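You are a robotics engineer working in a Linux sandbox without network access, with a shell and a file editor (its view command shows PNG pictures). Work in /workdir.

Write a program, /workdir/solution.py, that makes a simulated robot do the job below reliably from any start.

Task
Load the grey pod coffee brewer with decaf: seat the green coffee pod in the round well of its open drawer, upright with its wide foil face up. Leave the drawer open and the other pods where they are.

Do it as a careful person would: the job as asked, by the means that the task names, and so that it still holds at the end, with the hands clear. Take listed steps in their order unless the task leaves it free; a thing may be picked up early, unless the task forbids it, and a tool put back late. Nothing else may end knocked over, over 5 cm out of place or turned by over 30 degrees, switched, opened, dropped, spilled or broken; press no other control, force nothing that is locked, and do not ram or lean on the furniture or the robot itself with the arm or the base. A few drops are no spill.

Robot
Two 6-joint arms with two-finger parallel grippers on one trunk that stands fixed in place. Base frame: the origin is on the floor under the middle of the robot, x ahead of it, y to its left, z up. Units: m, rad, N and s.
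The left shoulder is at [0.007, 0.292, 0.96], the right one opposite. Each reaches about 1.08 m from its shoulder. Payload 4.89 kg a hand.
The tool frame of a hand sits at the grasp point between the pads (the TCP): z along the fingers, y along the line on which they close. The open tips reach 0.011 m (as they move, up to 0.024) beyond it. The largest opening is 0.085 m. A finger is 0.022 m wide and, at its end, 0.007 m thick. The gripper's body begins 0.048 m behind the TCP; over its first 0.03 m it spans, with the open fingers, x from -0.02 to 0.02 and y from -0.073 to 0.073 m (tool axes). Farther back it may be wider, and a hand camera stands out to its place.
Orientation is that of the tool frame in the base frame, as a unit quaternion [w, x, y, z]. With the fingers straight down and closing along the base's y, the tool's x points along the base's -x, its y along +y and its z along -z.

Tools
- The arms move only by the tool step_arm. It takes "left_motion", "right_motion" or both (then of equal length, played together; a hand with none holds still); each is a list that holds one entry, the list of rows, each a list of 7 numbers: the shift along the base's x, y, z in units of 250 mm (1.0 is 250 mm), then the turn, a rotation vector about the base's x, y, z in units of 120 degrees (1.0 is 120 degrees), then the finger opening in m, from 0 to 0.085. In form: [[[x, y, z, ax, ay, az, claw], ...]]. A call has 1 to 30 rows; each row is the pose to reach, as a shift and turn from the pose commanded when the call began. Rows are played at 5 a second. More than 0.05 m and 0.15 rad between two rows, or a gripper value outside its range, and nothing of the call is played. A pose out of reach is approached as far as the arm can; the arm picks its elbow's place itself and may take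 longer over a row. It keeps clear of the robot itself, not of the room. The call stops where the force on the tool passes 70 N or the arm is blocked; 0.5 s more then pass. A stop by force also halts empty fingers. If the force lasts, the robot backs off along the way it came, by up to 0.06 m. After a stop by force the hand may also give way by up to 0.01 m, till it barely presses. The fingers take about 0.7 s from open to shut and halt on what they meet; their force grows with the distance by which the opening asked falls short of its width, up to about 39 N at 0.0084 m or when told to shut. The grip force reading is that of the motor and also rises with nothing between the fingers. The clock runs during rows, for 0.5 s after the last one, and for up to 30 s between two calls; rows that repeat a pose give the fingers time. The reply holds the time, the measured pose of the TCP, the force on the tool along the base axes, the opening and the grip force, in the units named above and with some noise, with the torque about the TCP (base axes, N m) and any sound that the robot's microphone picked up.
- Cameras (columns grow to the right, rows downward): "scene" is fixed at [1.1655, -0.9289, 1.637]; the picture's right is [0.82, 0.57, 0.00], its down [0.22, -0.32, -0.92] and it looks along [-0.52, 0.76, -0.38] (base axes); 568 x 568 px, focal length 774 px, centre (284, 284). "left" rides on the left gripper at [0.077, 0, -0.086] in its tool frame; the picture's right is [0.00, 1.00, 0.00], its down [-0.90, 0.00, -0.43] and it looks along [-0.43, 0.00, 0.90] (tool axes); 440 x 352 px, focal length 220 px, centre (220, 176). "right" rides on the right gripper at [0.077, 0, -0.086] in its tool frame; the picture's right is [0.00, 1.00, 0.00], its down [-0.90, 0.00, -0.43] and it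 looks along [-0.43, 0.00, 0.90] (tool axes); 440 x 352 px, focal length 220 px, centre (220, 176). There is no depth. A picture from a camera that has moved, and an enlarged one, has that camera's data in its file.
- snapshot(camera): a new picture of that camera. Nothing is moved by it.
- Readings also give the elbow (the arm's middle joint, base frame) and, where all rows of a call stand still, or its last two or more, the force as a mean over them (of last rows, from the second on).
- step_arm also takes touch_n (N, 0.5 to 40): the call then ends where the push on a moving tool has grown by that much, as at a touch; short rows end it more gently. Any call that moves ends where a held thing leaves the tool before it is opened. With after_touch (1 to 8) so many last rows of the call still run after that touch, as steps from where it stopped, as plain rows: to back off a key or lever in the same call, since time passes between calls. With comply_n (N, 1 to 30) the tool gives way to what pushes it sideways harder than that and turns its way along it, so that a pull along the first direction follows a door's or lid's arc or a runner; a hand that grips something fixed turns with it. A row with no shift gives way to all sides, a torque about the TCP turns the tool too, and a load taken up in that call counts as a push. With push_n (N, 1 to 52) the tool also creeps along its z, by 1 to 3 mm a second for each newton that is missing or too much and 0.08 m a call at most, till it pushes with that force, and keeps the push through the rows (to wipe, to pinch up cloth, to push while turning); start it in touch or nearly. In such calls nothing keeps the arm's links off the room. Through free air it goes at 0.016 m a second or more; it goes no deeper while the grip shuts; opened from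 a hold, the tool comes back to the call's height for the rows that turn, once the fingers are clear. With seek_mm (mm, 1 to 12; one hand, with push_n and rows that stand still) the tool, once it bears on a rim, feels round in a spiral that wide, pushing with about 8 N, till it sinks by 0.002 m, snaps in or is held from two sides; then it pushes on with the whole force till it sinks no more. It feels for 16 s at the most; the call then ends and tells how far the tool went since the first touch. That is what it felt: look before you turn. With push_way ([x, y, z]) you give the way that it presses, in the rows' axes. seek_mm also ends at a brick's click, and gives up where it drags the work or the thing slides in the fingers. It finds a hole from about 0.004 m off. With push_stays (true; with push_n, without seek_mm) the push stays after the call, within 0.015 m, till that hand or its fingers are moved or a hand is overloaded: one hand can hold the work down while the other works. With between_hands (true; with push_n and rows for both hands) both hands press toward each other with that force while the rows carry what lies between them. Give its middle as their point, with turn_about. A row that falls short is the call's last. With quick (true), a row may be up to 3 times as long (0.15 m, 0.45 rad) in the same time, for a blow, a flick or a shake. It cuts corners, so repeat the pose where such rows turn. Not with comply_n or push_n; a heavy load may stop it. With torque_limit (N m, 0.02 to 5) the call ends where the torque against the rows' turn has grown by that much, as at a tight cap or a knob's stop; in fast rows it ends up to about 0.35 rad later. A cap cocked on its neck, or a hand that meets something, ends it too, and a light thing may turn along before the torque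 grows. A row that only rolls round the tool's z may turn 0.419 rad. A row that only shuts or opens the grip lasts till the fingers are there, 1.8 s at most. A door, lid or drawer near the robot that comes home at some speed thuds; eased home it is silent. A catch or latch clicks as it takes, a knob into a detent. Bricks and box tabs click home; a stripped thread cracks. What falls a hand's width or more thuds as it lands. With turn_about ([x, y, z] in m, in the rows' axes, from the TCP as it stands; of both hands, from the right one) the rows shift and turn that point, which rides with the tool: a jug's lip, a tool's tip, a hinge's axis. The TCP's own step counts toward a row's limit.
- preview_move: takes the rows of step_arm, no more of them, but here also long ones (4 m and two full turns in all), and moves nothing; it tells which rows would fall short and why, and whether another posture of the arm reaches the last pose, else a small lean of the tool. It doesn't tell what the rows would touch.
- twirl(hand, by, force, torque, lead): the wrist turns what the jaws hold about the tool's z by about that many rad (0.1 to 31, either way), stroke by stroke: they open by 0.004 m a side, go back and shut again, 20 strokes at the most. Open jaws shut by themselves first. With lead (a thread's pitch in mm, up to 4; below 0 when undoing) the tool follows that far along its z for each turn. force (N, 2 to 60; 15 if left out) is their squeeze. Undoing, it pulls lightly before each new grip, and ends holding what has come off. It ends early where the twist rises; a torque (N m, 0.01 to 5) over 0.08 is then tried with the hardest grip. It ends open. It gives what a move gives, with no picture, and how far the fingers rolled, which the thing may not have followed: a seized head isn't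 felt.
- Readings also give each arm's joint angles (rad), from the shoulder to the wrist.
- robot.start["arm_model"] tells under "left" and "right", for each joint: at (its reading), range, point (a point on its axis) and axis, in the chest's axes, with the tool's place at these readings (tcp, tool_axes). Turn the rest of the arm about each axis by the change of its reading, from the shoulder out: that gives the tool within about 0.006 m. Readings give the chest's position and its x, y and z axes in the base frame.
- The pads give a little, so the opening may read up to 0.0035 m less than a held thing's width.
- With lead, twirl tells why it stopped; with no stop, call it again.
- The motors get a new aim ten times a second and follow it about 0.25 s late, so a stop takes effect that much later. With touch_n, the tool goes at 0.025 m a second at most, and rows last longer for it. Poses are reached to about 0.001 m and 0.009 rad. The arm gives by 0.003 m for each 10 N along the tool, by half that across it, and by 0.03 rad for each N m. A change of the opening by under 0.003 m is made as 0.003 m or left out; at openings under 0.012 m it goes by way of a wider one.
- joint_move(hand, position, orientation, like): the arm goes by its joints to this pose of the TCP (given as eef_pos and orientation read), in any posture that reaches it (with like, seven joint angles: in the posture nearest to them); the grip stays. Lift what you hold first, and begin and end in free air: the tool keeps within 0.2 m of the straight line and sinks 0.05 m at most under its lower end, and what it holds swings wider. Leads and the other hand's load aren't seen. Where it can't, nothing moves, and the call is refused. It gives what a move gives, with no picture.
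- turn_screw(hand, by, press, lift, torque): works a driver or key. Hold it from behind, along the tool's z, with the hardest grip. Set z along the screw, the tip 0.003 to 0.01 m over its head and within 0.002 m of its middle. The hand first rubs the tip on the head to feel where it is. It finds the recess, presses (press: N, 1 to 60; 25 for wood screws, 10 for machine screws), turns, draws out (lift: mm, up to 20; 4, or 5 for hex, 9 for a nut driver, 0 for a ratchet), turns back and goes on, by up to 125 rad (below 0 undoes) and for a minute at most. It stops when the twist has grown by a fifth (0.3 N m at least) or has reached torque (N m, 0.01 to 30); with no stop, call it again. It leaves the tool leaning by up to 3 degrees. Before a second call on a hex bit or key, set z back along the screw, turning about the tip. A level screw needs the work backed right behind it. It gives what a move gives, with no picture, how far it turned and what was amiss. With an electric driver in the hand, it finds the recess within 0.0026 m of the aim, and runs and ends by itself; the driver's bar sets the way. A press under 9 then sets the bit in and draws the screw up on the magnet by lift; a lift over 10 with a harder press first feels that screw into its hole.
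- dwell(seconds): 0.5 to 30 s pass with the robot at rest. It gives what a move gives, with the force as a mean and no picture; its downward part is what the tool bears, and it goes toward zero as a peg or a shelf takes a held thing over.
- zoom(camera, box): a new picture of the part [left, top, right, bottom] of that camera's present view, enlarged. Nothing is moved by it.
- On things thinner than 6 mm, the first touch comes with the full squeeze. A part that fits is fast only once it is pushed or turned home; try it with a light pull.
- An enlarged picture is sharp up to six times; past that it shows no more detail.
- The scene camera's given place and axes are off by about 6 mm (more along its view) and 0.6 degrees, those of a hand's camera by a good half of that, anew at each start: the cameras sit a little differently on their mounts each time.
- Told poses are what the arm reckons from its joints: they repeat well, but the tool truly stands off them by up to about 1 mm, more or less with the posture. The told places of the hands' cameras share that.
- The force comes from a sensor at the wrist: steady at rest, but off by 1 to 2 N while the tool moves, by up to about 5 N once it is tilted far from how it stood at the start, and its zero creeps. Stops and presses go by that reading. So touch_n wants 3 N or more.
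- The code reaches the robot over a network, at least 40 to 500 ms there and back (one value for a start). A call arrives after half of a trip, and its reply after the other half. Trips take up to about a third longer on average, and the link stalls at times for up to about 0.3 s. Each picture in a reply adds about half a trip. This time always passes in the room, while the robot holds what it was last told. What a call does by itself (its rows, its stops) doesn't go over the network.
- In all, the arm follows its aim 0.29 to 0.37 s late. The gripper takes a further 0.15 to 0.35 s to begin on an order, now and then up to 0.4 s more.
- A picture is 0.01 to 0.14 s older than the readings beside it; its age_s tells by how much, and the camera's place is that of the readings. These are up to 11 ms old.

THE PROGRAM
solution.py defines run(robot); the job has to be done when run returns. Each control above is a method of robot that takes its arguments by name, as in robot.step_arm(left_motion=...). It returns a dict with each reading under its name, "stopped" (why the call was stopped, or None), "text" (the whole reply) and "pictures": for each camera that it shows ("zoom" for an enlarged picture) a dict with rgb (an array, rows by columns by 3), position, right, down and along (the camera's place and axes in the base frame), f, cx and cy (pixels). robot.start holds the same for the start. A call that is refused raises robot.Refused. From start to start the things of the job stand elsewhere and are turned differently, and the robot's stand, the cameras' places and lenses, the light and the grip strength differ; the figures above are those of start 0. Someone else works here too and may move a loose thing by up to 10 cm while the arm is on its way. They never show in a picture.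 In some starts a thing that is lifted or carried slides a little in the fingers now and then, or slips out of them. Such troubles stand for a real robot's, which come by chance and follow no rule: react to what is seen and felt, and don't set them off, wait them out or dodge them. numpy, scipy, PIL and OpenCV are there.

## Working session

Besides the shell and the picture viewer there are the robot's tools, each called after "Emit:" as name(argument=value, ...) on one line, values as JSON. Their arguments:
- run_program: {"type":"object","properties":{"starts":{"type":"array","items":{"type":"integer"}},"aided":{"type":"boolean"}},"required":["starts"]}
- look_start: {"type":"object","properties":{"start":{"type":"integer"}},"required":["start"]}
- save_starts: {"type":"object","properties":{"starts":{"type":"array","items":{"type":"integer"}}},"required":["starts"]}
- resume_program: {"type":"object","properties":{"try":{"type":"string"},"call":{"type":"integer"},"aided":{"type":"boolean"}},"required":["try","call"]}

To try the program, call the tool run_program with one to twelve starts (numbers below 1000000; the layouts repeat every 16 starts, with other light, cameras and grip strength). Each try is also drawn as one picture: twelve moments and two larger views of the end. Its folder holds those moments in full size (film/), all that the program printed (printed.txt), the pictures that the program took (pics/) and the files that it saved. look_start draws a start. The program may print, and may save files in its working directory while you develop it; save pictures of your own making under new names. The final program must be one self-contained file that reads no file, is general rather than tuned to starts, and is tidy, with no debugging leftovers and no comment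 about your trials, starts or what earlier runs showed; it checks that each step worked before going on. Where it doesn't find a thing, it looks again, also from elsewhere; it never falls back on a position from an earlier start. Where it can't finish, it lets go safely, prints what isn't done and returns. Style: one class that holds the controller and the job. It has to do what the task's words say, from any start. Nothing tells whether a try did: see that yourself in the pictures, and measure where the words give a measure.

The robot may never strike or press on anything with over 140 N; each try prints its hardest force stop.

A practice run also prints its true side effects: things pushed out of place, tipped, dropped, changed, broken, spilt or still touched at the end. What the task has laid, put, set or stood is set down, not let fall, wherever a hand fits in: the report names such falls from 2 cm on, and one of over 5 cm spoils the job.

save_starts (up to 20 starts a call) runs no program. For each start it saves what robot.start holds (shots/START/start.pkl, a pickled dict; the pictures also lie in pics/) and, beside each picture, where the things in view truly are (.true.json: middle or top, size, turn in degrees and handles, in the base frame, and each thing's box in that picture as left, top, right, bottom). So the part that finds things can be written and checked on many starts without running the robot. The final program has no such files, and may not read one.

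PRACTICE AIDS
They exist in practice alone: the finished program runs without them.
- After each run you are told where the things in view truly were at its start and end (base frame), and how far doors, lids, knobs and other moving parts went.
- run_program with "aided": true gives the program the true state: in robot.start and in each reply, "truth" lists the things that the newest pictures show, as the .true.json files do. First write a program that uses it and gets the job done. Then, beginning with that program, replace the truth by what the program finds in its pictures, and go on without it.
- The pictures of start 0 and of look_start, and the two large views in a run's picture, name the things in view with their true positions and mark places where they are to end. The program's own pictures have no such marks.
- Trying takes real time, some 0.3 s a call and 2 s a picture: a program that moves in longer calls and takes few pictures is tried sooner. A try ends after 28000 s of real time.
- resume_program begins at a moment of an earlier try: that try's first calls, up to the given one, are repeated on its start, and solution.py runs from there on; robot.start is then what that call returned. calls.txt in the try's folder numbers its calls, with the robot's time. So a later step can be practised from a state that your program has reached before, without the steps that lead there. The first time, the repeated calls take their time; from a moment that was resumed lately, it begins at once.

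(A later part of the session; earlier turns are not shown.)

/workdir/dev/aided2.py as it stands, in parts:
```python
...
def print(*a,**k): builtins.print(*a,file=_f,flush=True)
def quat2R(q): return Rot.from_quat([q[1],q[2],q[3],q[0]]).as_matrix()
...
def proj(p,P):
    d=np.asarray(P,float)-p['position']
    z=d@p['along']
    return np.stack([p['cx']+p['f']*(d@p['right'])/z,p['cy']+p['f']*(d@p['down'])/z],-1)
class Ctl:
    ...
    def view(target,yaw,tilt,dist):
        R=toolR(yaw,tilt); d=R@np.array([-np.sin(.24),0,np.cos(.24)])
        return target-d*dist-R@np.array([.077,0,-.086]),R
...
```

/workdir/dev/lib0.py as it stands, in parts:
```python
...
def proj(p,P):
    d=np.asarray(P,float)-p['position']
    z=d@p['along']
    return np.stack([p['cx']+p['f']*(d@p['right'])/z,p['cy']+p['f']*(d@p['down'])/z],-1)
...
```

```bash
cd /workdir; cat > dev/data.py <<'E'
import pickle,glob,sys,numpy as np,cv2
sys.path.insert(0,'/workdir/dev')
from lib0 import *
def runs(pat='008_*'):
    for d in sorted(glob.glob('/workdir/runs/'+pat)):
        yield d.split('/')[-1],pickle.load(open(d+'/data.pkl','rb'))
def frame(seat,head):
    return np.array(seat,float),Rot.from_euler('z',head+np.pi).as_matrix()
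def ray(p,u,v):
    d=p['along']+p['right']*(u-p['cx'])/p['f']+p['down']*(v-p['cy'])/p['f']; return d/np.linalg.norm(d)
def sheet(ims,cols,path='/workdir/pics/a.png'):
    h=max(i.shape[0] for i in ims); w=max(i.shape[1] for i in ims)
    S=np.zeros((h*((len(ims)+cols-1)//cols),w*cols,3),np.uint8)
    for i,x in enumerate(ims): S[(i//cols)*h:(i//cols)*h+x.shape[0],(i%cols)*w:(i%cols)*w+x.shape[1]]=x
    cv2.imwrite(path,S[...,::-1])
def draw_boxes(pic,boxes,o,R,scale=1):
    im=cv2.resize(pic['rgb'],None,fx=scale,fy=scale,interpolation=cv2.INTER_CUBIC)
    for b in boxes:
        b=np.array(b[:6]).reshape(3,2)/1e3
        C=np.array([[b[0,i],b[1,j],b[2,k]] for i in(0,1) for j in(0,1) for k in(0,1)])
        P=proj(pic,o+C@R.T)*scale-.5
        for i in range(8):
            for m in(1,2,4):
                if not i&m: cv2.line(im,tuple((P[i]*16).astype(int)),tuple((P[i|m]*16).astype(int)),(0,255,0),1,cv2.LINE_AA,4)
    return im
E
python3 - <<'E'
import sys; sys.path.insert(0,'/workdir/dev')
from data import *
B=[(46,54,-36,36,-8,48),(-32,46,-33,33,-4,24),(-250,-32,-57,57,-20,62),(-125,-26,-47,47,-262,-235),(-250,-130,-57,57,-262,-20),(-262,-160,62,170,-262,-244)]
ims=[]
D=dict(runs())
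for r,names in [('008_start4',['brewer0','brewer1'])]:
    for e in D[r]:
        if e['name'] in names:
            o,R=frame(e['seat'],e['head']); ims.append(draw_boxes(e['zoom'],B,o,R,1.6))
for s in (2,8):
    st=D[f'008_start{s}'][0]; o,R=frame(st['seat'],st['head']); im=draw_boxes(st['start']['pictures']['scene'],B,o,R,2)
    ims.append(im[500:1080,:704] if s==2 else im[340:900,432:])
sheet(ims,2)
E
```

```text
(no output)
```

View /workdir/pics/a.png

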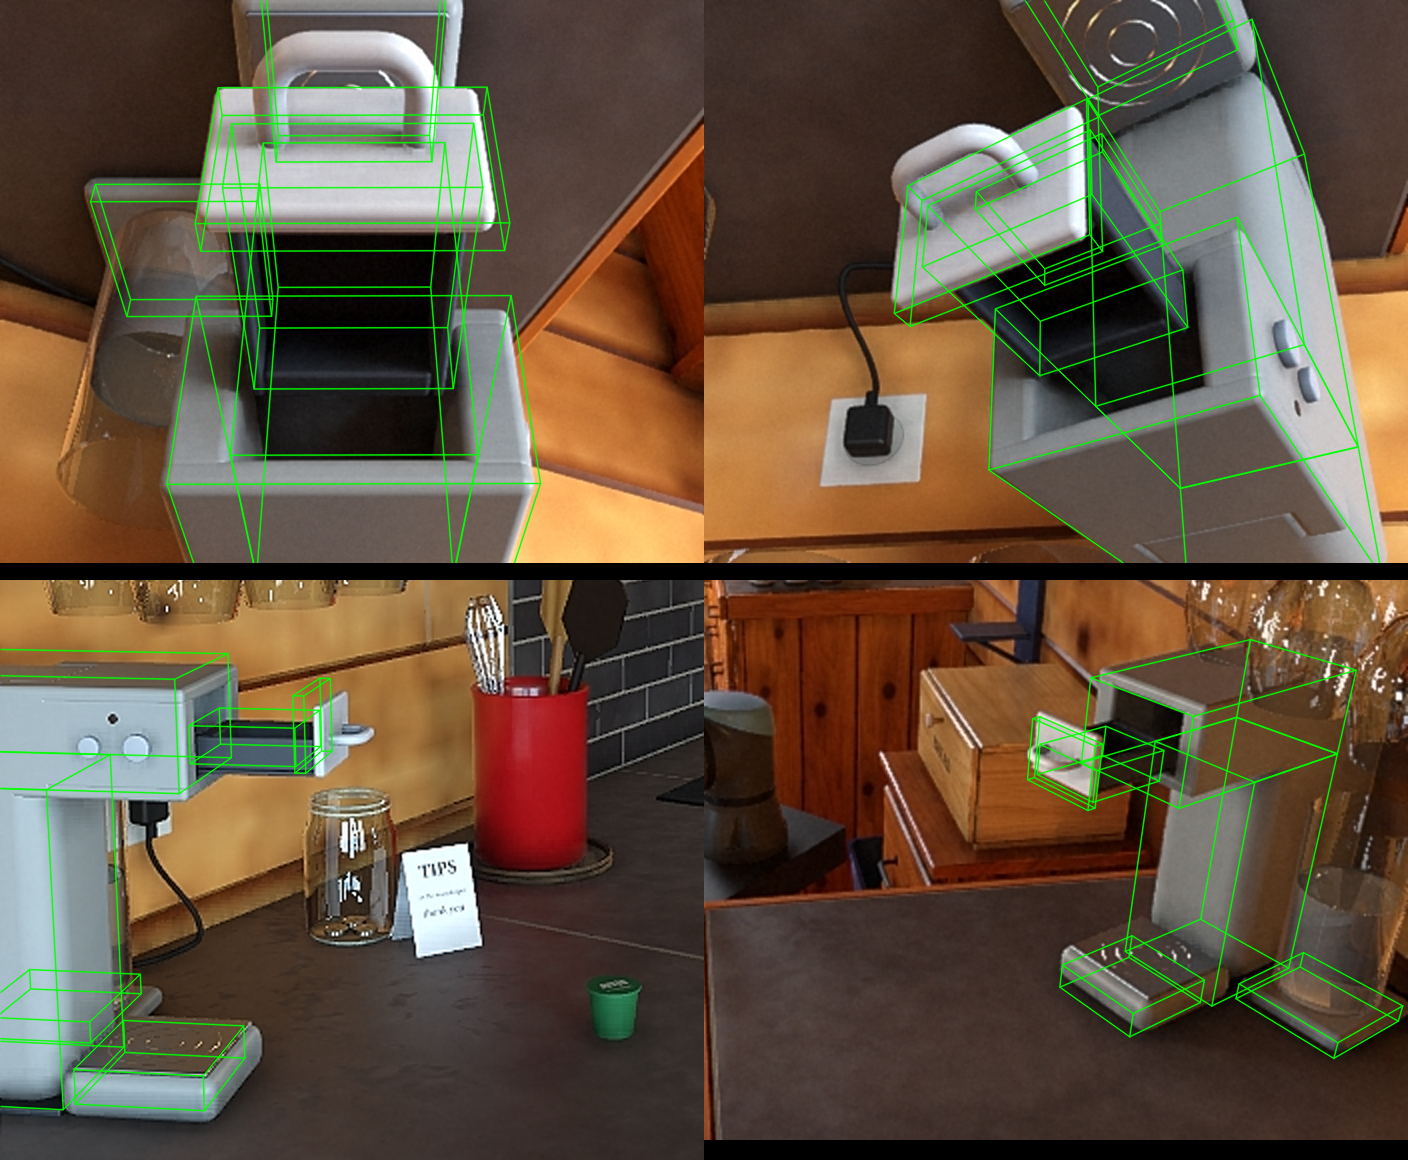

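```bash
cd /workdir; cat > dev/vis.py <<'E'
import numpy as np, cv2
from scipy.optimize import least_squares
from scipy.spatial.transform import Rotation

def turn(v): return Rotation.from_rotvec(v).as_matrix()
def about_z(a): return turn([0,0,a])
def make_view(pic):
    img=np.log(cv2.GaussianBlur(pic['rgb'].astype(np.float32),(0,0),0.9)+25)
    return dict(rgb=pic['rgb'],img=img,eye=np.array(pic['position'],float),axes=np.array([pic['right'],pic['down'],pic['along']],float).T,f=pic['f'],c=np.array([pic['cx'],pic['cy']])-0.5)
def remount(view,fix):
    return dict(view,eye=view['eye']+view['axes']@fix[:3],axes=view['axes']@turn(fix[3:]))
def project(view,P):
    d=(P-view['eye'])@view['axes']
    return view['c']+view['f']*d[...,:2]/np.maximum(d[...,2:],1e-3)
def rays(view,uv):
    d=np.concatenate([(uv-view['c'])/view['f'],np.ones(uv.shape[:-1]+(1,))],-1)@view['axes'].T
    return d/np.linalg.norm(d,axis=-1,keepdims=True)
def hidden(P,eye,boxes,slack=0.0):
    """which points P are hidden from eye by boxes (lo xyz, hi xyz, radius)"""
    d=eye-P; d=np.where(abs(d)<1e-9,1e-9,d)
    lo=boxes[:,None,:3]-slack; hi=boxes[:,None,3:6]+slack
    a,b=(lo-P)/d,(hi-P)/d
    near,far=np.minimum(a,b).max(-1),np.maximum(a,b).min(-1)
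    return (near<far)&(far>0)&(near<1)
def edge_samples(boxes,spacing,use):
    out=[]
    for n in use:
        lo,hi,r=boxes[n,:3],boxes[n,3:6],boxes[n,6]
        for k in range(3):
            i,j=(k+1)%3,(k+2)%3
            m=int((hi[k]-lo[k]-2*r)/spacing+.3)
            for si in(-1,1):
                for sj in(-1,1):
                    for t in (np.arange(m)+.5)/max(m,1):
                        w=np.zeros(3); w[k]=t; w[i]=si>0; w[j]=sj>0
                        s=np.zeros(3); s[i]=si; s[j]=sj
                        out.append([n,k,*w,*s])
    out=np.array(out)
    return out[:,0].astype(int),np.eye(3)[out[:,1].astype(int)],out[:,2:5],out[:,5:8]
def outline(boxes,samples,eye):
    n,along,w,side=samples
    r=boxes[n,6:7]; lo,hi=boxes[n,:3]+r,boxes[n,3:6]-r
    core=lo+w*(hi-lo)
    nrm=np.cross(along,eye-core); nrm/=np.linalg.norm(nrm,axis=1,keepdims=True)
    nrm*=np.sign((nrm*side).sum(1,keepdims=True))
    return core+r*nrm,nrm,(nrm*side).min(1)>=-1e-9
def find_edges(view,uv,tan,reach,span):
    """offset along the normal of the most likely colour edge near each point, and its strength"""
    nrm=tan[:,::-1]*[1,-1]
    k=int(np.ceil(reach))+2
    s=np.arange(-k,k+1.0); t=np.linspace(-1,1,7)
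    g=(uv[:,None,None]+nrm[:,None,None]*s[:,None,None]+(tan*span[:,None])[:,None,None]*t[:,None]).astype(np.float32).reshape(len(uv),-1,2)
    prof=cv2.remap(view['img'],g,None,cv2.INTER_LINEAR,borderMode=cv2.BORDER_REPLICATE).reshape(len(uv),len(s),7,3).mean(2)
    grad=np.linalg.norm(prof[:,2:]-prof[:,:-2],axis=2)/2; s=s[1:-1]
    peak=(grad[:,1:-1]>=grad[:,2:])&(grad[:,1:-1]>grad[:,:-2])
    score=np.sqrt(grad[:,1:-1])*peak*np.exp(-.5*(s[1:-1]/reach)**2*2)
    b=score.argmax(1)+1; i=np.arange(len(uv))
    l,m,r=grad[i,b-1],grad[i,b],grad[i,b+1]
    off=s[b]+np.clip(.5*(l-r)/np.minimum(l-2*m+r,-1e-9),-.5,.5)
    return uv+nrm*off[:,None],nrm,m*(score.max(1)>0)
E
cat > dev/calib_brewer.py <<'E'
import sys; sys.path.insert(0,'/workdir/dev')
from data import *
from vis import *
np.set_printoptions(precision=1,suppress=True,linewidth=170)
# lo xyz, hi xyz, r
B0=np.array([[48,-35,-7,54,35,48,2.5],[-34,-33,-4,48,33,24,1.],[-250,-57,-18,-33,57,61,3],[-130,-52,-262,-26,52,-232,8],[-300,-57,-262,-135,57,0,18],[-262,60,-262,-158,172,-244,5],[54,-24,16,81,24,26,4],[-258,67,-244,-163,162,-54,30]])/1e3
USE=[0,1,2,3,4]
data=[]
for r,D in runs():
    V=[make_view(e['zoom']) for e in D if e['name'].startswith('brewer')]
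    data.append((r,V,*frame(D[0]['seat'],D[0]['head'])))
S=edge_samples(B0,.012,USE)
free=[(0,0),(0,3),(0,4),(0,2),(0,5),(0,6),(1,4),(1,5),(1,2),(2,3),(2,4),(2,2),(2,5),(2,6),(3,3),(3,4),(3,5),(3,6),(4,3),(4,4),(4,6)]
def model(x):
    B=B0.copy()
    for k,(i,j) in enumerate(free):
        B[i,j]+=x[k]
        if j==4: B[i,1]-=x[k]
    return B
x=np.zeros(len(free)+6*len(data))
for reach_mm in (5,4,3,2,1.5,1.2):
    B=model(x); obs=[]
    for n,(r,V,o,R) in enumerate(data):
        for v0 in V:
            v=remount(v0,x[len(free)+6*n:][:6]); eye=(v['eye']-o)@R
            P,N,ok=outline(B,S,eye)
            H=hidden(P+N*.001,eye,B,-.0005); H[S[0],np.arange(len(P))]=False
            uv=project(v,o+P@R.T); ok&=~H.any(0)&(uv>6).all(1)&(uv<[434,346]).all(1)
            idx=np.where(ok)[0]; t=project(v,o+(P+S[1]*.004)@R.T)[idx]-uv[idx]; L=np.linalg.norm(t,axis=1)
            e,nr,g=find_edges(v,uv[idx],t/L[:,None],reach_mm*2.2,L)
            k=g>.012; obs.append((n,v0,idx[k],e[k],nr[k],np.minimum(1,g[k]/.05)))
    def res(x,full=False):
        B=model(x); out=[]
        for n,v0,idx,e,nr,w in obs:
            _,_,o,R=data[n]; v=remount(v0,x[len(free)+6*n:][:6])
            P,_,_=outline(B,[s[idx] for s in S],(v['eye']-o)@R)
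            out.append(((project(v,o+P@R.T)-e)*nr).sum(1)*(1 if full else w))
        if full: return out
        return np.concatenate(out+[x[:len(free)]/.01,(x[len(free):].reshape(-1,6)/[.002,.002,.002,.005,.005,.005]).ravel()*.7])
    x=least_squares(res,x,loss='cauchy',f_scale=1.0,x_scale=1e-3,max_nfev=25).x
    r=np.concatenate(res(x,True)); print(reach_mm,len(r),np.median(abs(r)),(abs(r)<1).mean())
print(model(x)*1e3); F=x[len(free):].reshape(-1,6)
for (r,*_),f in zip(data,F): print(r,f[:3]*1e3,np.round(np.degrees(f[3:]),2).tolist())
pickle.dump((model(x),{d[0]:f for d,f in zip(data,F)}),open('/workdir/dev/cal.pkl','wb'))
ims=[]
for (n,v0,idx,e,nr,w),r in list(zip(obs,res(x,True)))[6:12]:
    im=v0['rgb'].copy()
    for p,q in zip(e,r): cv2.circle(im,tuple(np.round(p).astype(int)),2,(0,255,0) if abs(q)<1 else (255,0,0),-1)
    ims.append(im)
sheet(ims,3)
E
time python3 dev/calib_brewer.py
```

```text
5 1839 0.944022169020509 0.5171288743882545
4 2035 0.5854362236583364 0.6471744471744472
3 2154 0.6424424696231046 0.6615598885793872
2 2056 0.5899669217398749 0.7110894941634242
1.5 1978 0.5211147337558867 0.7462082912032356
1.2 1943 0.5097766229653853 0.7617086978898611
[[  46.8  -35.    -2.7   56.1   35.    48.9    3.4]
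 [ -34.   -33.6   -0.6   48.    33.6   23.3    1. ]
 [-250.   -61.   -18.9  -36.5   61.    66.4   10.2]
 [-130.   -59.8 -262.   -31.7   59.8 -167.1   81.1]
 [-300.   -82.7 -262.  -135.1   82.7    0.   135.5]
 [-262.    60.  -262.  -158.   172.  -244.     5. ]
 [  54.   -24.    16.    81.    24.    26.     4. ]
 [-258.    67.  -244.  -163.   162.   -54.    30. ]]
008_start10 [-0.7  1.3 -2.5] [-0.01, -0.06, 0.23]
008_start11 [0.  7.9 0. ] [-0.33, 0.42, 0.29]
008_start2 [-6.6 -0.8  4.8] [-0.5, 0.61, 0.03]
008_start3 [-3.1 -1.1 -3.1] [-0.09, 0.5, 0.73]
008_start4 [-1.8  2.2 -2.2] [-0.3, 0.79, 0.35]
008_start5 [-0.5  0.6 -1.2] [-0.57, 0.83, 0.34]
008_start8 [-4.1  1.7 -3.3] [0.29, 0.32, 0.29]
008_start9 [-1.6  6.3 -5.1] [-0.34, 0.52, -0.29]
real	0m17.090s
user	0m25.844s
sys	0m0.116s
```

View /workdir/pics/a.png

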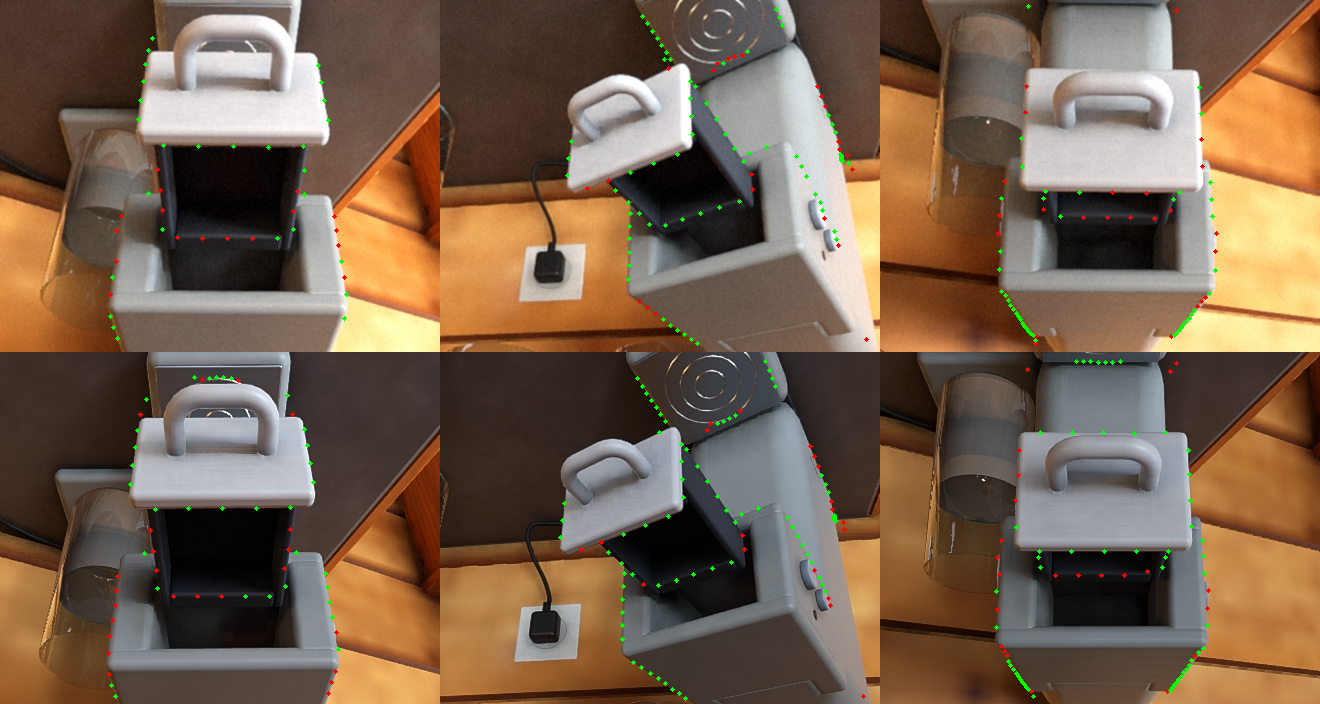

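```bash
cd /workdir; python3 - <<'E'
import sys; sys.path.insert(0,'/workdir/dev')
from data import *
ims=[]
for r,D in list(runs())[:6]:
    e=D[1]; z=e['zoom']; rd=e['read']; R=quat2R(rd['right_orientation']); o=np.array(rd['right_eef_pos'])
    if len(ims)==0: print(z['f'],z['cx'],z['cy'])
    print(r,(z['position']-o)@R*1e3, rd['right_width'])
    im=draw_boxes(z,[(-11,11,42.6,49.6,-26.5,11),(-11,11,-49.6,-42.6,-26.5,11)] if len(ims)%2 else [],o,R,2.5)
    ims.append(np.hstack([im[340:740,40:340],im[340:740,780:1080]]))
sheet(ims,3)
E
```

```text
302.0 220.0 110.0
008_start10 [ 76.23004737   1.         -85.05263005] 0.0851
008_start11 [ 78.06968806  -0.55596969 -85.24403031] 0.0852
008_start2 [ 77.62984374  -0.32984374 -85.15625969] 0.0851
008_start3 [ 76.92924454  -0.62924454 -85.45545849] 0.0853
008_start4 [ 77.53068954   0.34476931 -85.15523069] 0.0853
008_start5 [ 76.23089474   0.44736911 -85.15263089] 0.0853
```

View /workdir/pics/a.png

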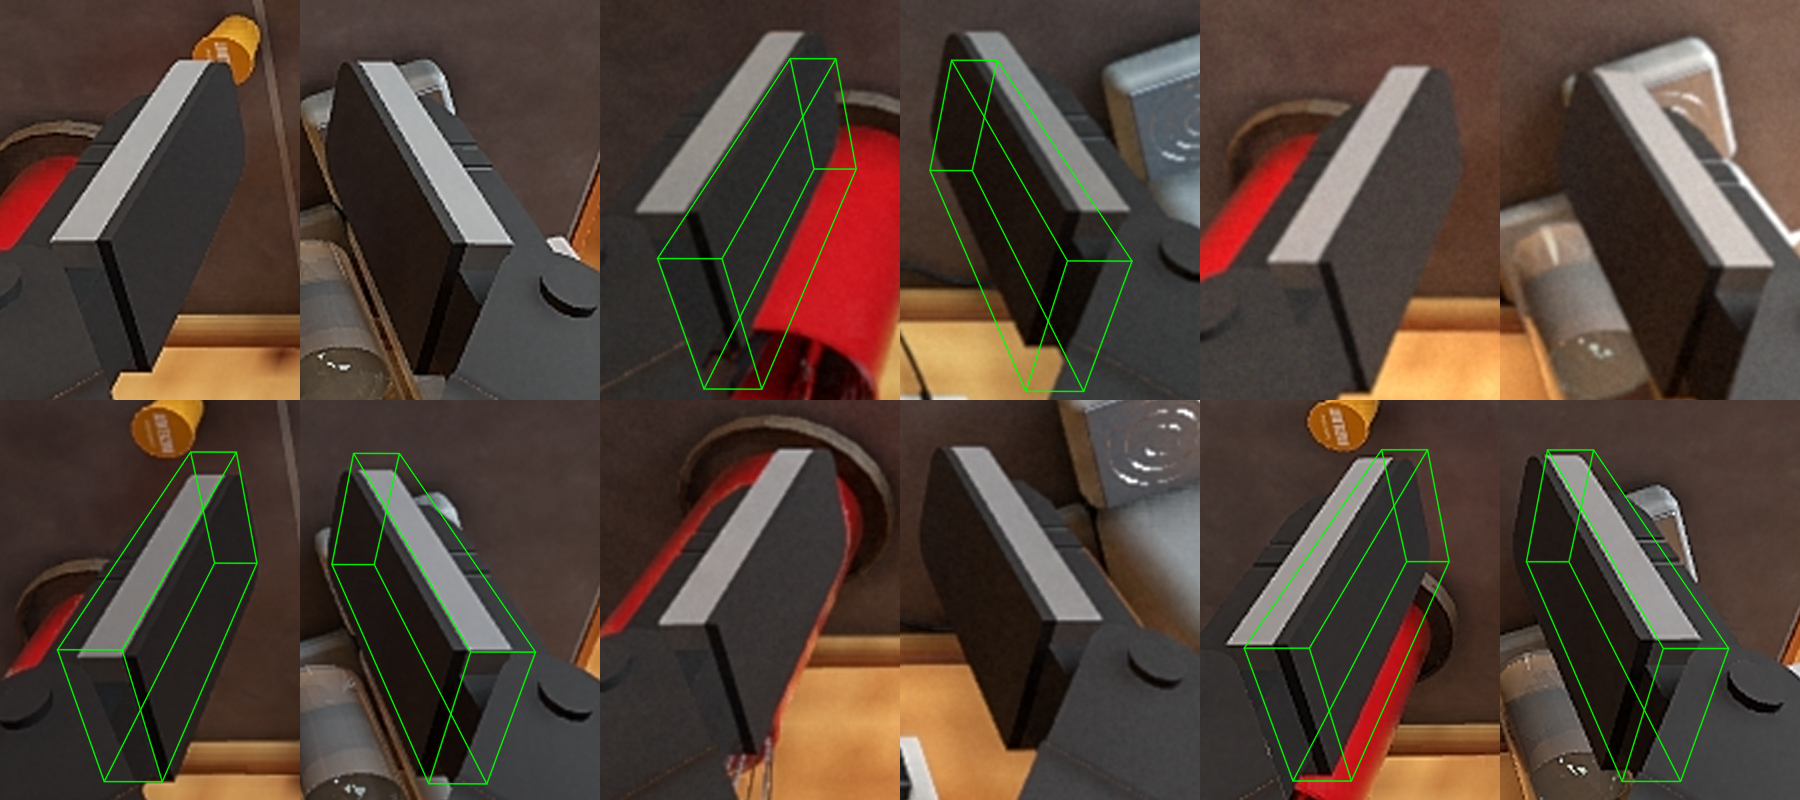

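```bash
cd /workdir; cat >> dev/vis.py <<'E'
def sample(img,uv):
    g=uv.astype(np.float32)
    return cv2.remap(img,g.reshape(-1,g.shape[-2],2),None,cv2.INTER_LINEAR,borderMode=cv2.BORDER_REPLICATE).reshape(uv.shape[:-1]+img.shape[2:])
STRIP=np.array([.011,.0015,.007,-.0265,.0095])
def mount_error(view,tcp,R,width,STRIP=STRIP):
    x,y0,y1,z0,z1=STRIP
    along,across=np.linspace(z0+.002,z1-.004,8),np.linspace(y0+.0015,y1-.0015,4)
    rim=[(y,z,d,0) for z in along for y,d in((y0,1),(y1,-1))]+[(y,z,0,d) for y in across for z,d in((z0,1),(z1,-1))]
    rim=np.array([[x,s*(width/2+y),z,0,s*dy,dz] for y,z,dy,dz in rim for s in(-1,1)])
    grey=view['img'].mean(2); best=np.zeros(3)
    for step,n,gap in((.001,13,.0009),(.0002,7,.0005)):
        t=best+step*np.stack(np.meshgrid(*[np.arange(-n,n+1)]*3),-1).reshape(-1,3)
        inner,outer=(sample(grey,project(view,tcp+(rim[:,:3]+k*gap*rim[:,3:])@R.T-(t@view['axes'].T)[:,None])) for k in(1,-1))
        score=np.tanh((inner-outer)/.5).mean(1); best=t[score.argmax()]
    return best,score.max()
E
cat > dev/t_f.py <<'E'
import sys,time; sys.path.insert(0,'/workdir/dev')
from data import *
from vis import *
np.set_printoptions(precision=1,suppress=True,linewidth=170)
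for S in ([.011,.0015,.007,-.0265,.0095],[.011,.0015,.007,-.0265,.0075],[.011,.0015,.007,-.0265,.0085],[.011,.0015,.007,-.0265,.0105],[.011,.0015,.0065,-.0265,.0095],[.011,.0012,.0065,-.0265,.0095],[.011,.0012,.0065,-.0265,.0085],[.011,.001,.0065,-.0265,.0085],[.011,.0015,.0065,-.0265,.0085]):
  T=[];sc=[]
  for s in range(0,16):
    d=pickle.load(open(f'/workdir/shots/{s}/start.pkl','rb'))
    for h in('left','right'):
        v=make_view(d['pictures'][h]); t,q=mount_error(v,np.array(d[h+'_eef_pos']),quat2R(d[h+'_orientation']),d[h+'_width'],S)
        T.append(t*1e3); sc.append(q)
  T=np.array(T); print(S,T.mean(0),T.std(0),abs(T).max(0),'score',np.mean(sc).round(3),np.min(sc).round(3))
E
time python3 dev/t_f.py
```

```text
[0.011, 0.0015, 0.007, -0.0265, 0.0095] [ 0.3  0.4 -0.4] [1.9 2.6 4.1] [ 6.   5.8 10.2] score 0.712 0.606
[0.011, 0.0015, 0.007, -0.0265, 0.0075] [ 0.3  0.6 -0.6] [1.9 2.6 4.1] [ 6.   6.  10.6] score 0.727 0.624
[0.011, 0.0015, 0.007, -0.0265, 0.0085] [ 0.3  0.5 -0.5] [1.9 2.6 4.1] [ 6.   6.  10.6] score 0.739 0.638
[0.011, 0.0015, 0.007, -0.0265, 0.0105] [ 0.3  0.4 -0.5] [1.9 2.6 4.1] [ 6.   5.8 10.2] score 0.672 0.603
[0.011, 0.0015, 0.0065, -0.0265, 0.0095] [0.3 0.6 0.1] [1.9 2.6 4. ] [5.8 6.  9.8] score 0.683 0.575
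[0.011, 0.0012, 0.0065, -0.0265, 0.0095] [0.3 0.7 0.3] [1.9 2.6 4. ] [5.8 6.  9.4] score 0.698 0.599
[0.011, 0.0012, 0.0065, -0.0265, 0.0085] [0.3 0.7 0.3] [1.9 2.6 4.1] [5.8 6.2 9.6] score 0.734 0.627
[0.011, 0.001, 0.0065, -0.0265, 0.0085] [0.3 0.8 0.5] [1.9 2.6 4. ] [5.8 6.2 9.4] score 0.737 0.633
[0.011, 0.0015, 0.0065, -0.0265, 0.0085] [0.3 0.7 0. ] [1.9 2.6 4.1] [5.8 6.  9.8] score 0.716 0.605
real	0m52.295s
user	0m47.184s
sys	0m8.061s
```

```bash
cd /workdir && ls -la . dev runs | head -100 && wc -l dev/*.py
```

```text
.:
total 40
drwxr-xr-x  7 agent agent 4096 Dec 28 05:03 .
drwxr-xr-x 22 root  root  4096 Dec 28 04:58 ..
drwxr-xr-x  2 agent agent 4096 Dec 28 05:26 dev
drwxr-xr-x  2 agent agent 4096 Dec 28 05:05 pics
drwxr-xr-x 20 agent agent 4096 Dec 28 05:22 runs
drwxr-xr-x 18 agent agent 4096 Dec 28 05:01 shots
-rw-r--r--  1 agent agent 4209 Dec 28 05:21 solution.py
drwxr-xr-x  3 agent agent 4096 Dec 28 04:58 start0
-rw-r--r--  1 agent agent  765 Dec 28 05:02 summ.py

dev:
total 72
drwxr-xr-x 2 agent agent 4096 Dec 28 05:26 .
drwxr-xr-x 7 agent agent 4096 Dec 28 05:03 ..
-rw-r--r-- 1 agent agent 7176 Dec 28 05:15 aided1.py
-rw-r--r-- 1 agent agent 7562 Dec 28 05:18 aided2.py
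-rw-r--r-- 1 agent agent 2142 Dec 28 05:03 base.py
-rw-r--r-- 1 agent agent 1337 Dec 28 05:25 cal.pkl
-rw-r--r-- 1 agent agent 2637 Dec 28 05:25 calib_brewer.py
-rw-r--r-- 1 agent agent 1278 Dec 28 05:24 data.py
-rw-r--r-- 1 agent agent 1010 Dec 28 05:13 kin.py
-rw-r--r-- 1 agent agent 3152 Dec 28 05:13 lib0.py
-rw-r--r-- 1 agent agent  481 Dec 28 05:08 mont.py
-rw-r--r-- 1 agent agent  541 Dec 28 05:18 mont2.py
-rw-r--r-- 1 agent agent  847 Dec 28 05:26 t_f.py
-rw-r--r-- 1 agent agent  541 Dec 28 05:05 tri.py
-rw-r--r-- 1 agent agent 4099 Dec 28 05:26 vis.py

runs:
total 80
drwxr-xr-x 20 agent agent 4096 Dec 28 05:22 .
drwxr-xr-x  7 agent agent 4096 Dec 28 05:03 ..
drwxr-xr-x  4 agent agent 4096 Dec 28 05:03 002_start1
drwxr-xr-x  4 agent agent 4096 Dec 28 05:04 003_start1
drwxr-xr-x  4 agent agent 4096 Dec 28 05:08 004_start1
drwxr-xr-x  4 agent agent 4096 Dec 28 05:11 005_start1
drwxr-xr-x  4 agent agent 4096 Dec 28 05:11 005_start6
drwxr-xr-x  4 agent agent 4096 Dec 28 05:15 006_start0
drwxr-xr-x  4 agent agent 4096 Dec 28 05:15 006_start7
drwxr-xr-x  4 agent agent 4096 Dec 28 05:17 007_start0
drwxr-xr-x  4 agent agent 4096 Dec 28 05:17 007_start7
drwxr-xr-x  4 agent agent 4096 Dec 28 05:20 008_start10
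drwxr-xr-x  4 agent agent 4096 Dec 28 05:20 008_start11
drwxr-xr-x  4 agent agent 4096 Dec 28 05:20 008_start2
drwxr-xr-x  4 agent agent 4096 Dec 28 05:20 008_start3
drwxr-xr-x  4 agent agent 4096 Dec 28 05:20 008_start4
drwxr-xr-x  4 agent agent 4096 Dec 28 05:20 008_start5
drwxr-xr-x  4 agent agent 4096 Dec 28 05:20 008_start8
drwxr-xr-x  4 agent agent 4096 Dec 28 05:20 008_start9
drwxr-xr-x  4 agent agent 4096 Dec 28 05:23 009_start2
  120 dev/aided1.py
  125 dev/aided2.py
   41 dev/base.py
   50 dev/calib_brewer.py
   25 dev/data.py
   17 dev/kin.py
   58 dev/lib0.py
   11 dev/mont.py
   13 dev/mont2.py
   12 dev/t_f.py
   12 dev/tri.py
   75 dev/vis.py
  559 total
```

```bash
cd /workdir && cat dev/vis.py dev/data.py dev/kin.py
```

```text
import numpy as np, cv2
from scipy.optimize import least_squares
from scipy.spatial.transform import Rotation

def turn(v): return Rotation.from_rotvec(v).as_matrix()
def about_z(a): return turn([0,0,a])
def make_view(pic):
    img=np.log(cv2.GaussianBlur(pic['rgb'].astype(np.float32),(0,0),0.9)+25)
    return dict(rgb=pic['rgb'],img=img,eye=np.array(pic['position'],float),axes=np.array([pic['right'],pic['down'],pic['along']],float).T,f=pic['f'],c=np.array([pic['cx'],pic['cy']])-0.5)
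def remount(view,fix):
    return dict(view,eye=view['eye']+view['axes']@fix[:3],axes=view['axes']@turn(fix[3:]))
def project(view,P):
    d=(P-view['eye'])@view['axes']
    return view['c']+view['f']*d[...,:2]/np.maximum(d[...,2:],1e-3)
def rays(view,uv):
    d=np.concatenate([(uv-view['c'])/view['f'],np.ones(uv.shape[:-1]+(1,))],-1)@view['axes'].T
    return d/np.linalg.norm(d,axis=-1,keepdims=True)
def hidden(P,eye,boxes,slack=0.0):
    """which points P are hidden from eye by boxes (lo xyz, hi xyz, radius)"""
    d=eye-P; d=np.where(abs(d)<1e-9,1e-9,d)
    lo=boxes[:,None,:3]-slack; hi=boxes[:,None,3:6]+slack
    a,b=(lo-P)/d,(hi-P)/d
    near,far=np.minimum(a,b).max(-1),np.maximum(a,b).min(-1)
    return (near<far)&(far>0)&(near<1)
def edge_samples(boxes,spacing,use):
    out=[]
    for n in use:
        lo,hi,r=boxes[n,:3],boxes[n,3:6],boxes[n,6]
        for k in range(3):
            i,j=(k+1)%3,(k+2)%3
            m=int((hi[k]-lo[k]-2*r)/spacing+.3)
            for si in(-1,1):
                for sj in(-1,1):
                    for t in (np.arange(m)+.5)/max(m,1):
                        w=np.zeros(3); w[k]=t; w[i]=si>0; w[j]=sj>0
                        s=np.zeros(3); s[i]=si; s[j]=sj
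                        out.append([n,k,*w,*s])
    out=np.array(out)
    return out[:,0].astype(int),np.eye(3)[out[:,1].astype(int)],out[:,2:5],out[:,5:8]
def outline(boxes,samples,eye):
    n,along,w,side=samples
    r=boxes[n,6:7]; lo,hi=boxes[n,:3]+r,boxes[n,3:6]-r
    core=lo+w*(hi-lo)
    nrm=np.cross(along,eye-core); nrm/=np.linalg.norm(nrm,axis=1,keepdims=True)
    nrm*=np.sign((nrm*side).sum(1,keepdims=True))
    return core+r*nrm,nrm,(nrm*side).min(1)>=-1e-9
def find_edges(view,uv,tan,reach,span):
    """offset along the normal of the most likely colour edge near each point, and its strength"""
    nrm=tan[:,::-1]*[1,-1]
    k=int(np.ceil(reach))+2
    s=np.arange(-k,k+1.0); t=np.linspace(-1,1,7)
    g=(uv[:,None,None]+nrm[:,None,None]*s[:,None,None]+(tan*span[:,None])[:,None,None]*t[:,None]).astype(np.float32).reshape(len(uv),-1,2)
    prof=cv2.remap(view['img'],g,None,cv2.INTER_LINEAR,borderMode=cv2.BORDER_REPLICATE).reshape(len(uv),len(s),7,3).mean(2)
    grad=np.linalg.norm(prof[:,2:]-prof[:,:-2],axis=2)/2; s=s[1:-1]
    peak=(grad[:,1:-1]>=grad[:,2:])&(grad[:,1:-1]>grad[:,:-2])
    score=np.sqrt(grad[:,1:-1])*peak*np.exp(-.5*(s[1:-1]/reach)**2*2)
    b=score.argmax(1)+1; i=np.arange(len(uv))
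    l,m,r=grad[i,b-1],grad[i,b],grad[i,b+1]
    off=s[b]+np.clip(.5*(l-r)/np.minimum(l-2*m+r,-1e-9),-.5,.5)
    return uv+nrm*off[:,None],nrm,m*(score.max(1)>0)
def sample(img,uv):
    g=uv.astype(np.float32)
    return cv2.remap(img,g.reshape(-1,g.shape[-2],2),None,cv2.INTER_LINEAR,borderMode=cv2.BORDER_REPLICATE).reshape(uv.shape[:-1]+img.shape[2:])
STRIP=np.array([.011,.0015,.007,-.0265,.0095])
def mount_error(view,tcp,R,width,STRIP=STRIP):
    x,y0,y1,z0,z1=STRIP
    along,across=np.linspace(z0+.002,z1-.004,8),np.linspace(y0+.0015,y1-.0015,4)
    rim=[(y,z,d,0) for z in along for y,d in((y0,1),(y1,-1))]+[(y,z,0,d) for y in across for z,d in((z0,1),(z1,-1))]
    rim=np.array([[x,s*(width/2+y),z,0,s*dy,dz] for y,z,dy,dz in rim for s in(-1,1)])
    grey=view['img'].mean(2); best=np.zeros(3)
    for step,n,gap in((.001,13,.0009),(.0002,7,.0005)):
        t=best+step*np.stack(np.meshgrid(*[np.arange(-n,n+1)]*3),-1).reshape(-1,3)
        inner,outer=(sample(grey,project(view,tcp+(rim[:,:3]+k*gap*rim[:,3:])@R.T-(t@view['axes'].T)[:,None])) for k in(1,-1))
        score=np.tanh((inner-outer)/.5).mean(1); best=t[score.argmax()]
    return best,score.max()
import pickle,glob,sys,numpy as np,cv2
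sys.path.insert(0,'/workdir/dev')
from lib0 import *
def runs(pat='008_*'):
    for d in sorted(glob.glob('/workdir/runs/'+pat)):
        yield d.split('/')[-1],pickle.load(open(d+'/data.pkl','rb'))
def frame(seat,head):
    return np.array(seat,float),Rot.from_euler('z',head+np.pi).as_matrix()
def ray(p,u,v):
    d=p['along']+p['right']*(u-p['cx'])/p['f']+p['down']*(v-p['cy'])/p['f']; return d/np.linalg.norm(d)
def sheet(ims,cols,path='/workdir/pics/a.png'):
    h=max(i.shape[0] for i in ims); w=max(i.shape[1] for i in ims)
    S=np.zeros((h*((len(ims)+cols-1)//cols),w*cols,3),np.uint8)
    for i,x in enumerate(ims): S[(i//cols)*h:(i//cols)*h+x.shape[0],(i%cols)*w:(i%cols)*w+x.shape[1]]=x
    cv2.imwrite(path,S[...,::-1])
def draw_boxes(pic,boxes,o,R,scale=1):
    im=cv2.resize(pic['rgb'],None,fx=scale,fy=scale,interpolation=cv2.INTER_CUBIC)
    for b in boxes:
        b=np.array(b[:6]).reshape(3,2)/1e3
        C=np.array([[b[0,i],b[1,j],b[2,k]] for i in(0,1) for j in(0,1) for k in(0,1)])
        P=proj(pic,o+C@R.T)*scale-.5
        for i in range(8):
            for m in(1,2,4):
                if not i&m: cv2.line(im,tuple((P[i]*16).astype(int)),tuple((P[i|m]*16).astype(int)),(0,255,0),1,cv2.LINE_AA,4)
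    return im
JOINTS=[0,1,3,4,5,6]
def arm_chain(model,q):
    """Joint points (N,6,3), joint axes, tool place and tool axes for angles q (N,6), chest axes."""
    N=len(q); R=np.tile(np.eye(3),(N,1,1)); t=np.zeros((N,3)); pts=[];axs=[]
    for k,j in enumerate(JOINTS):
        p=np.array(model['point'][j]); a=np.array(model['axis'][j]); a=a/np.linalg.norm(a)
        pts.append(R@p+t); axs.append(R@a)
        S=Rot.from_rotvec(np.outer(q[:,k]-model['at'][j],a)).as_matrix()
        t=t+np.einsum('nij,nj->ni',R,p-S@p); R=R@S
    return np.stack(pts,1),np.stack(axs,1),R@np.array(model['tcp'])+t,R@np.array(model['tool_axes']).T
def arm_solve(model,q,P,Rg,it=4):
    for _ in range(it):
        pts,axs,p,R=arm_chain(model,q)
        e=np.concatenate([P-p,0.3*Rot.from_matrix(Rg@R.transpose(0,2,1)).as_rotvec()],1)
        J=np.concatenate([np.cross(axs,p[:,None]-pts),0.3*axs],2)
        q=q+np.clip(np.linalg.solve(J@J.transpose(0,2,1)+1e-5*np.eye(6),J@e[...,None])[...,0],-.4,.4)
    return q,np.linalg.norm(e,axis=1)
```

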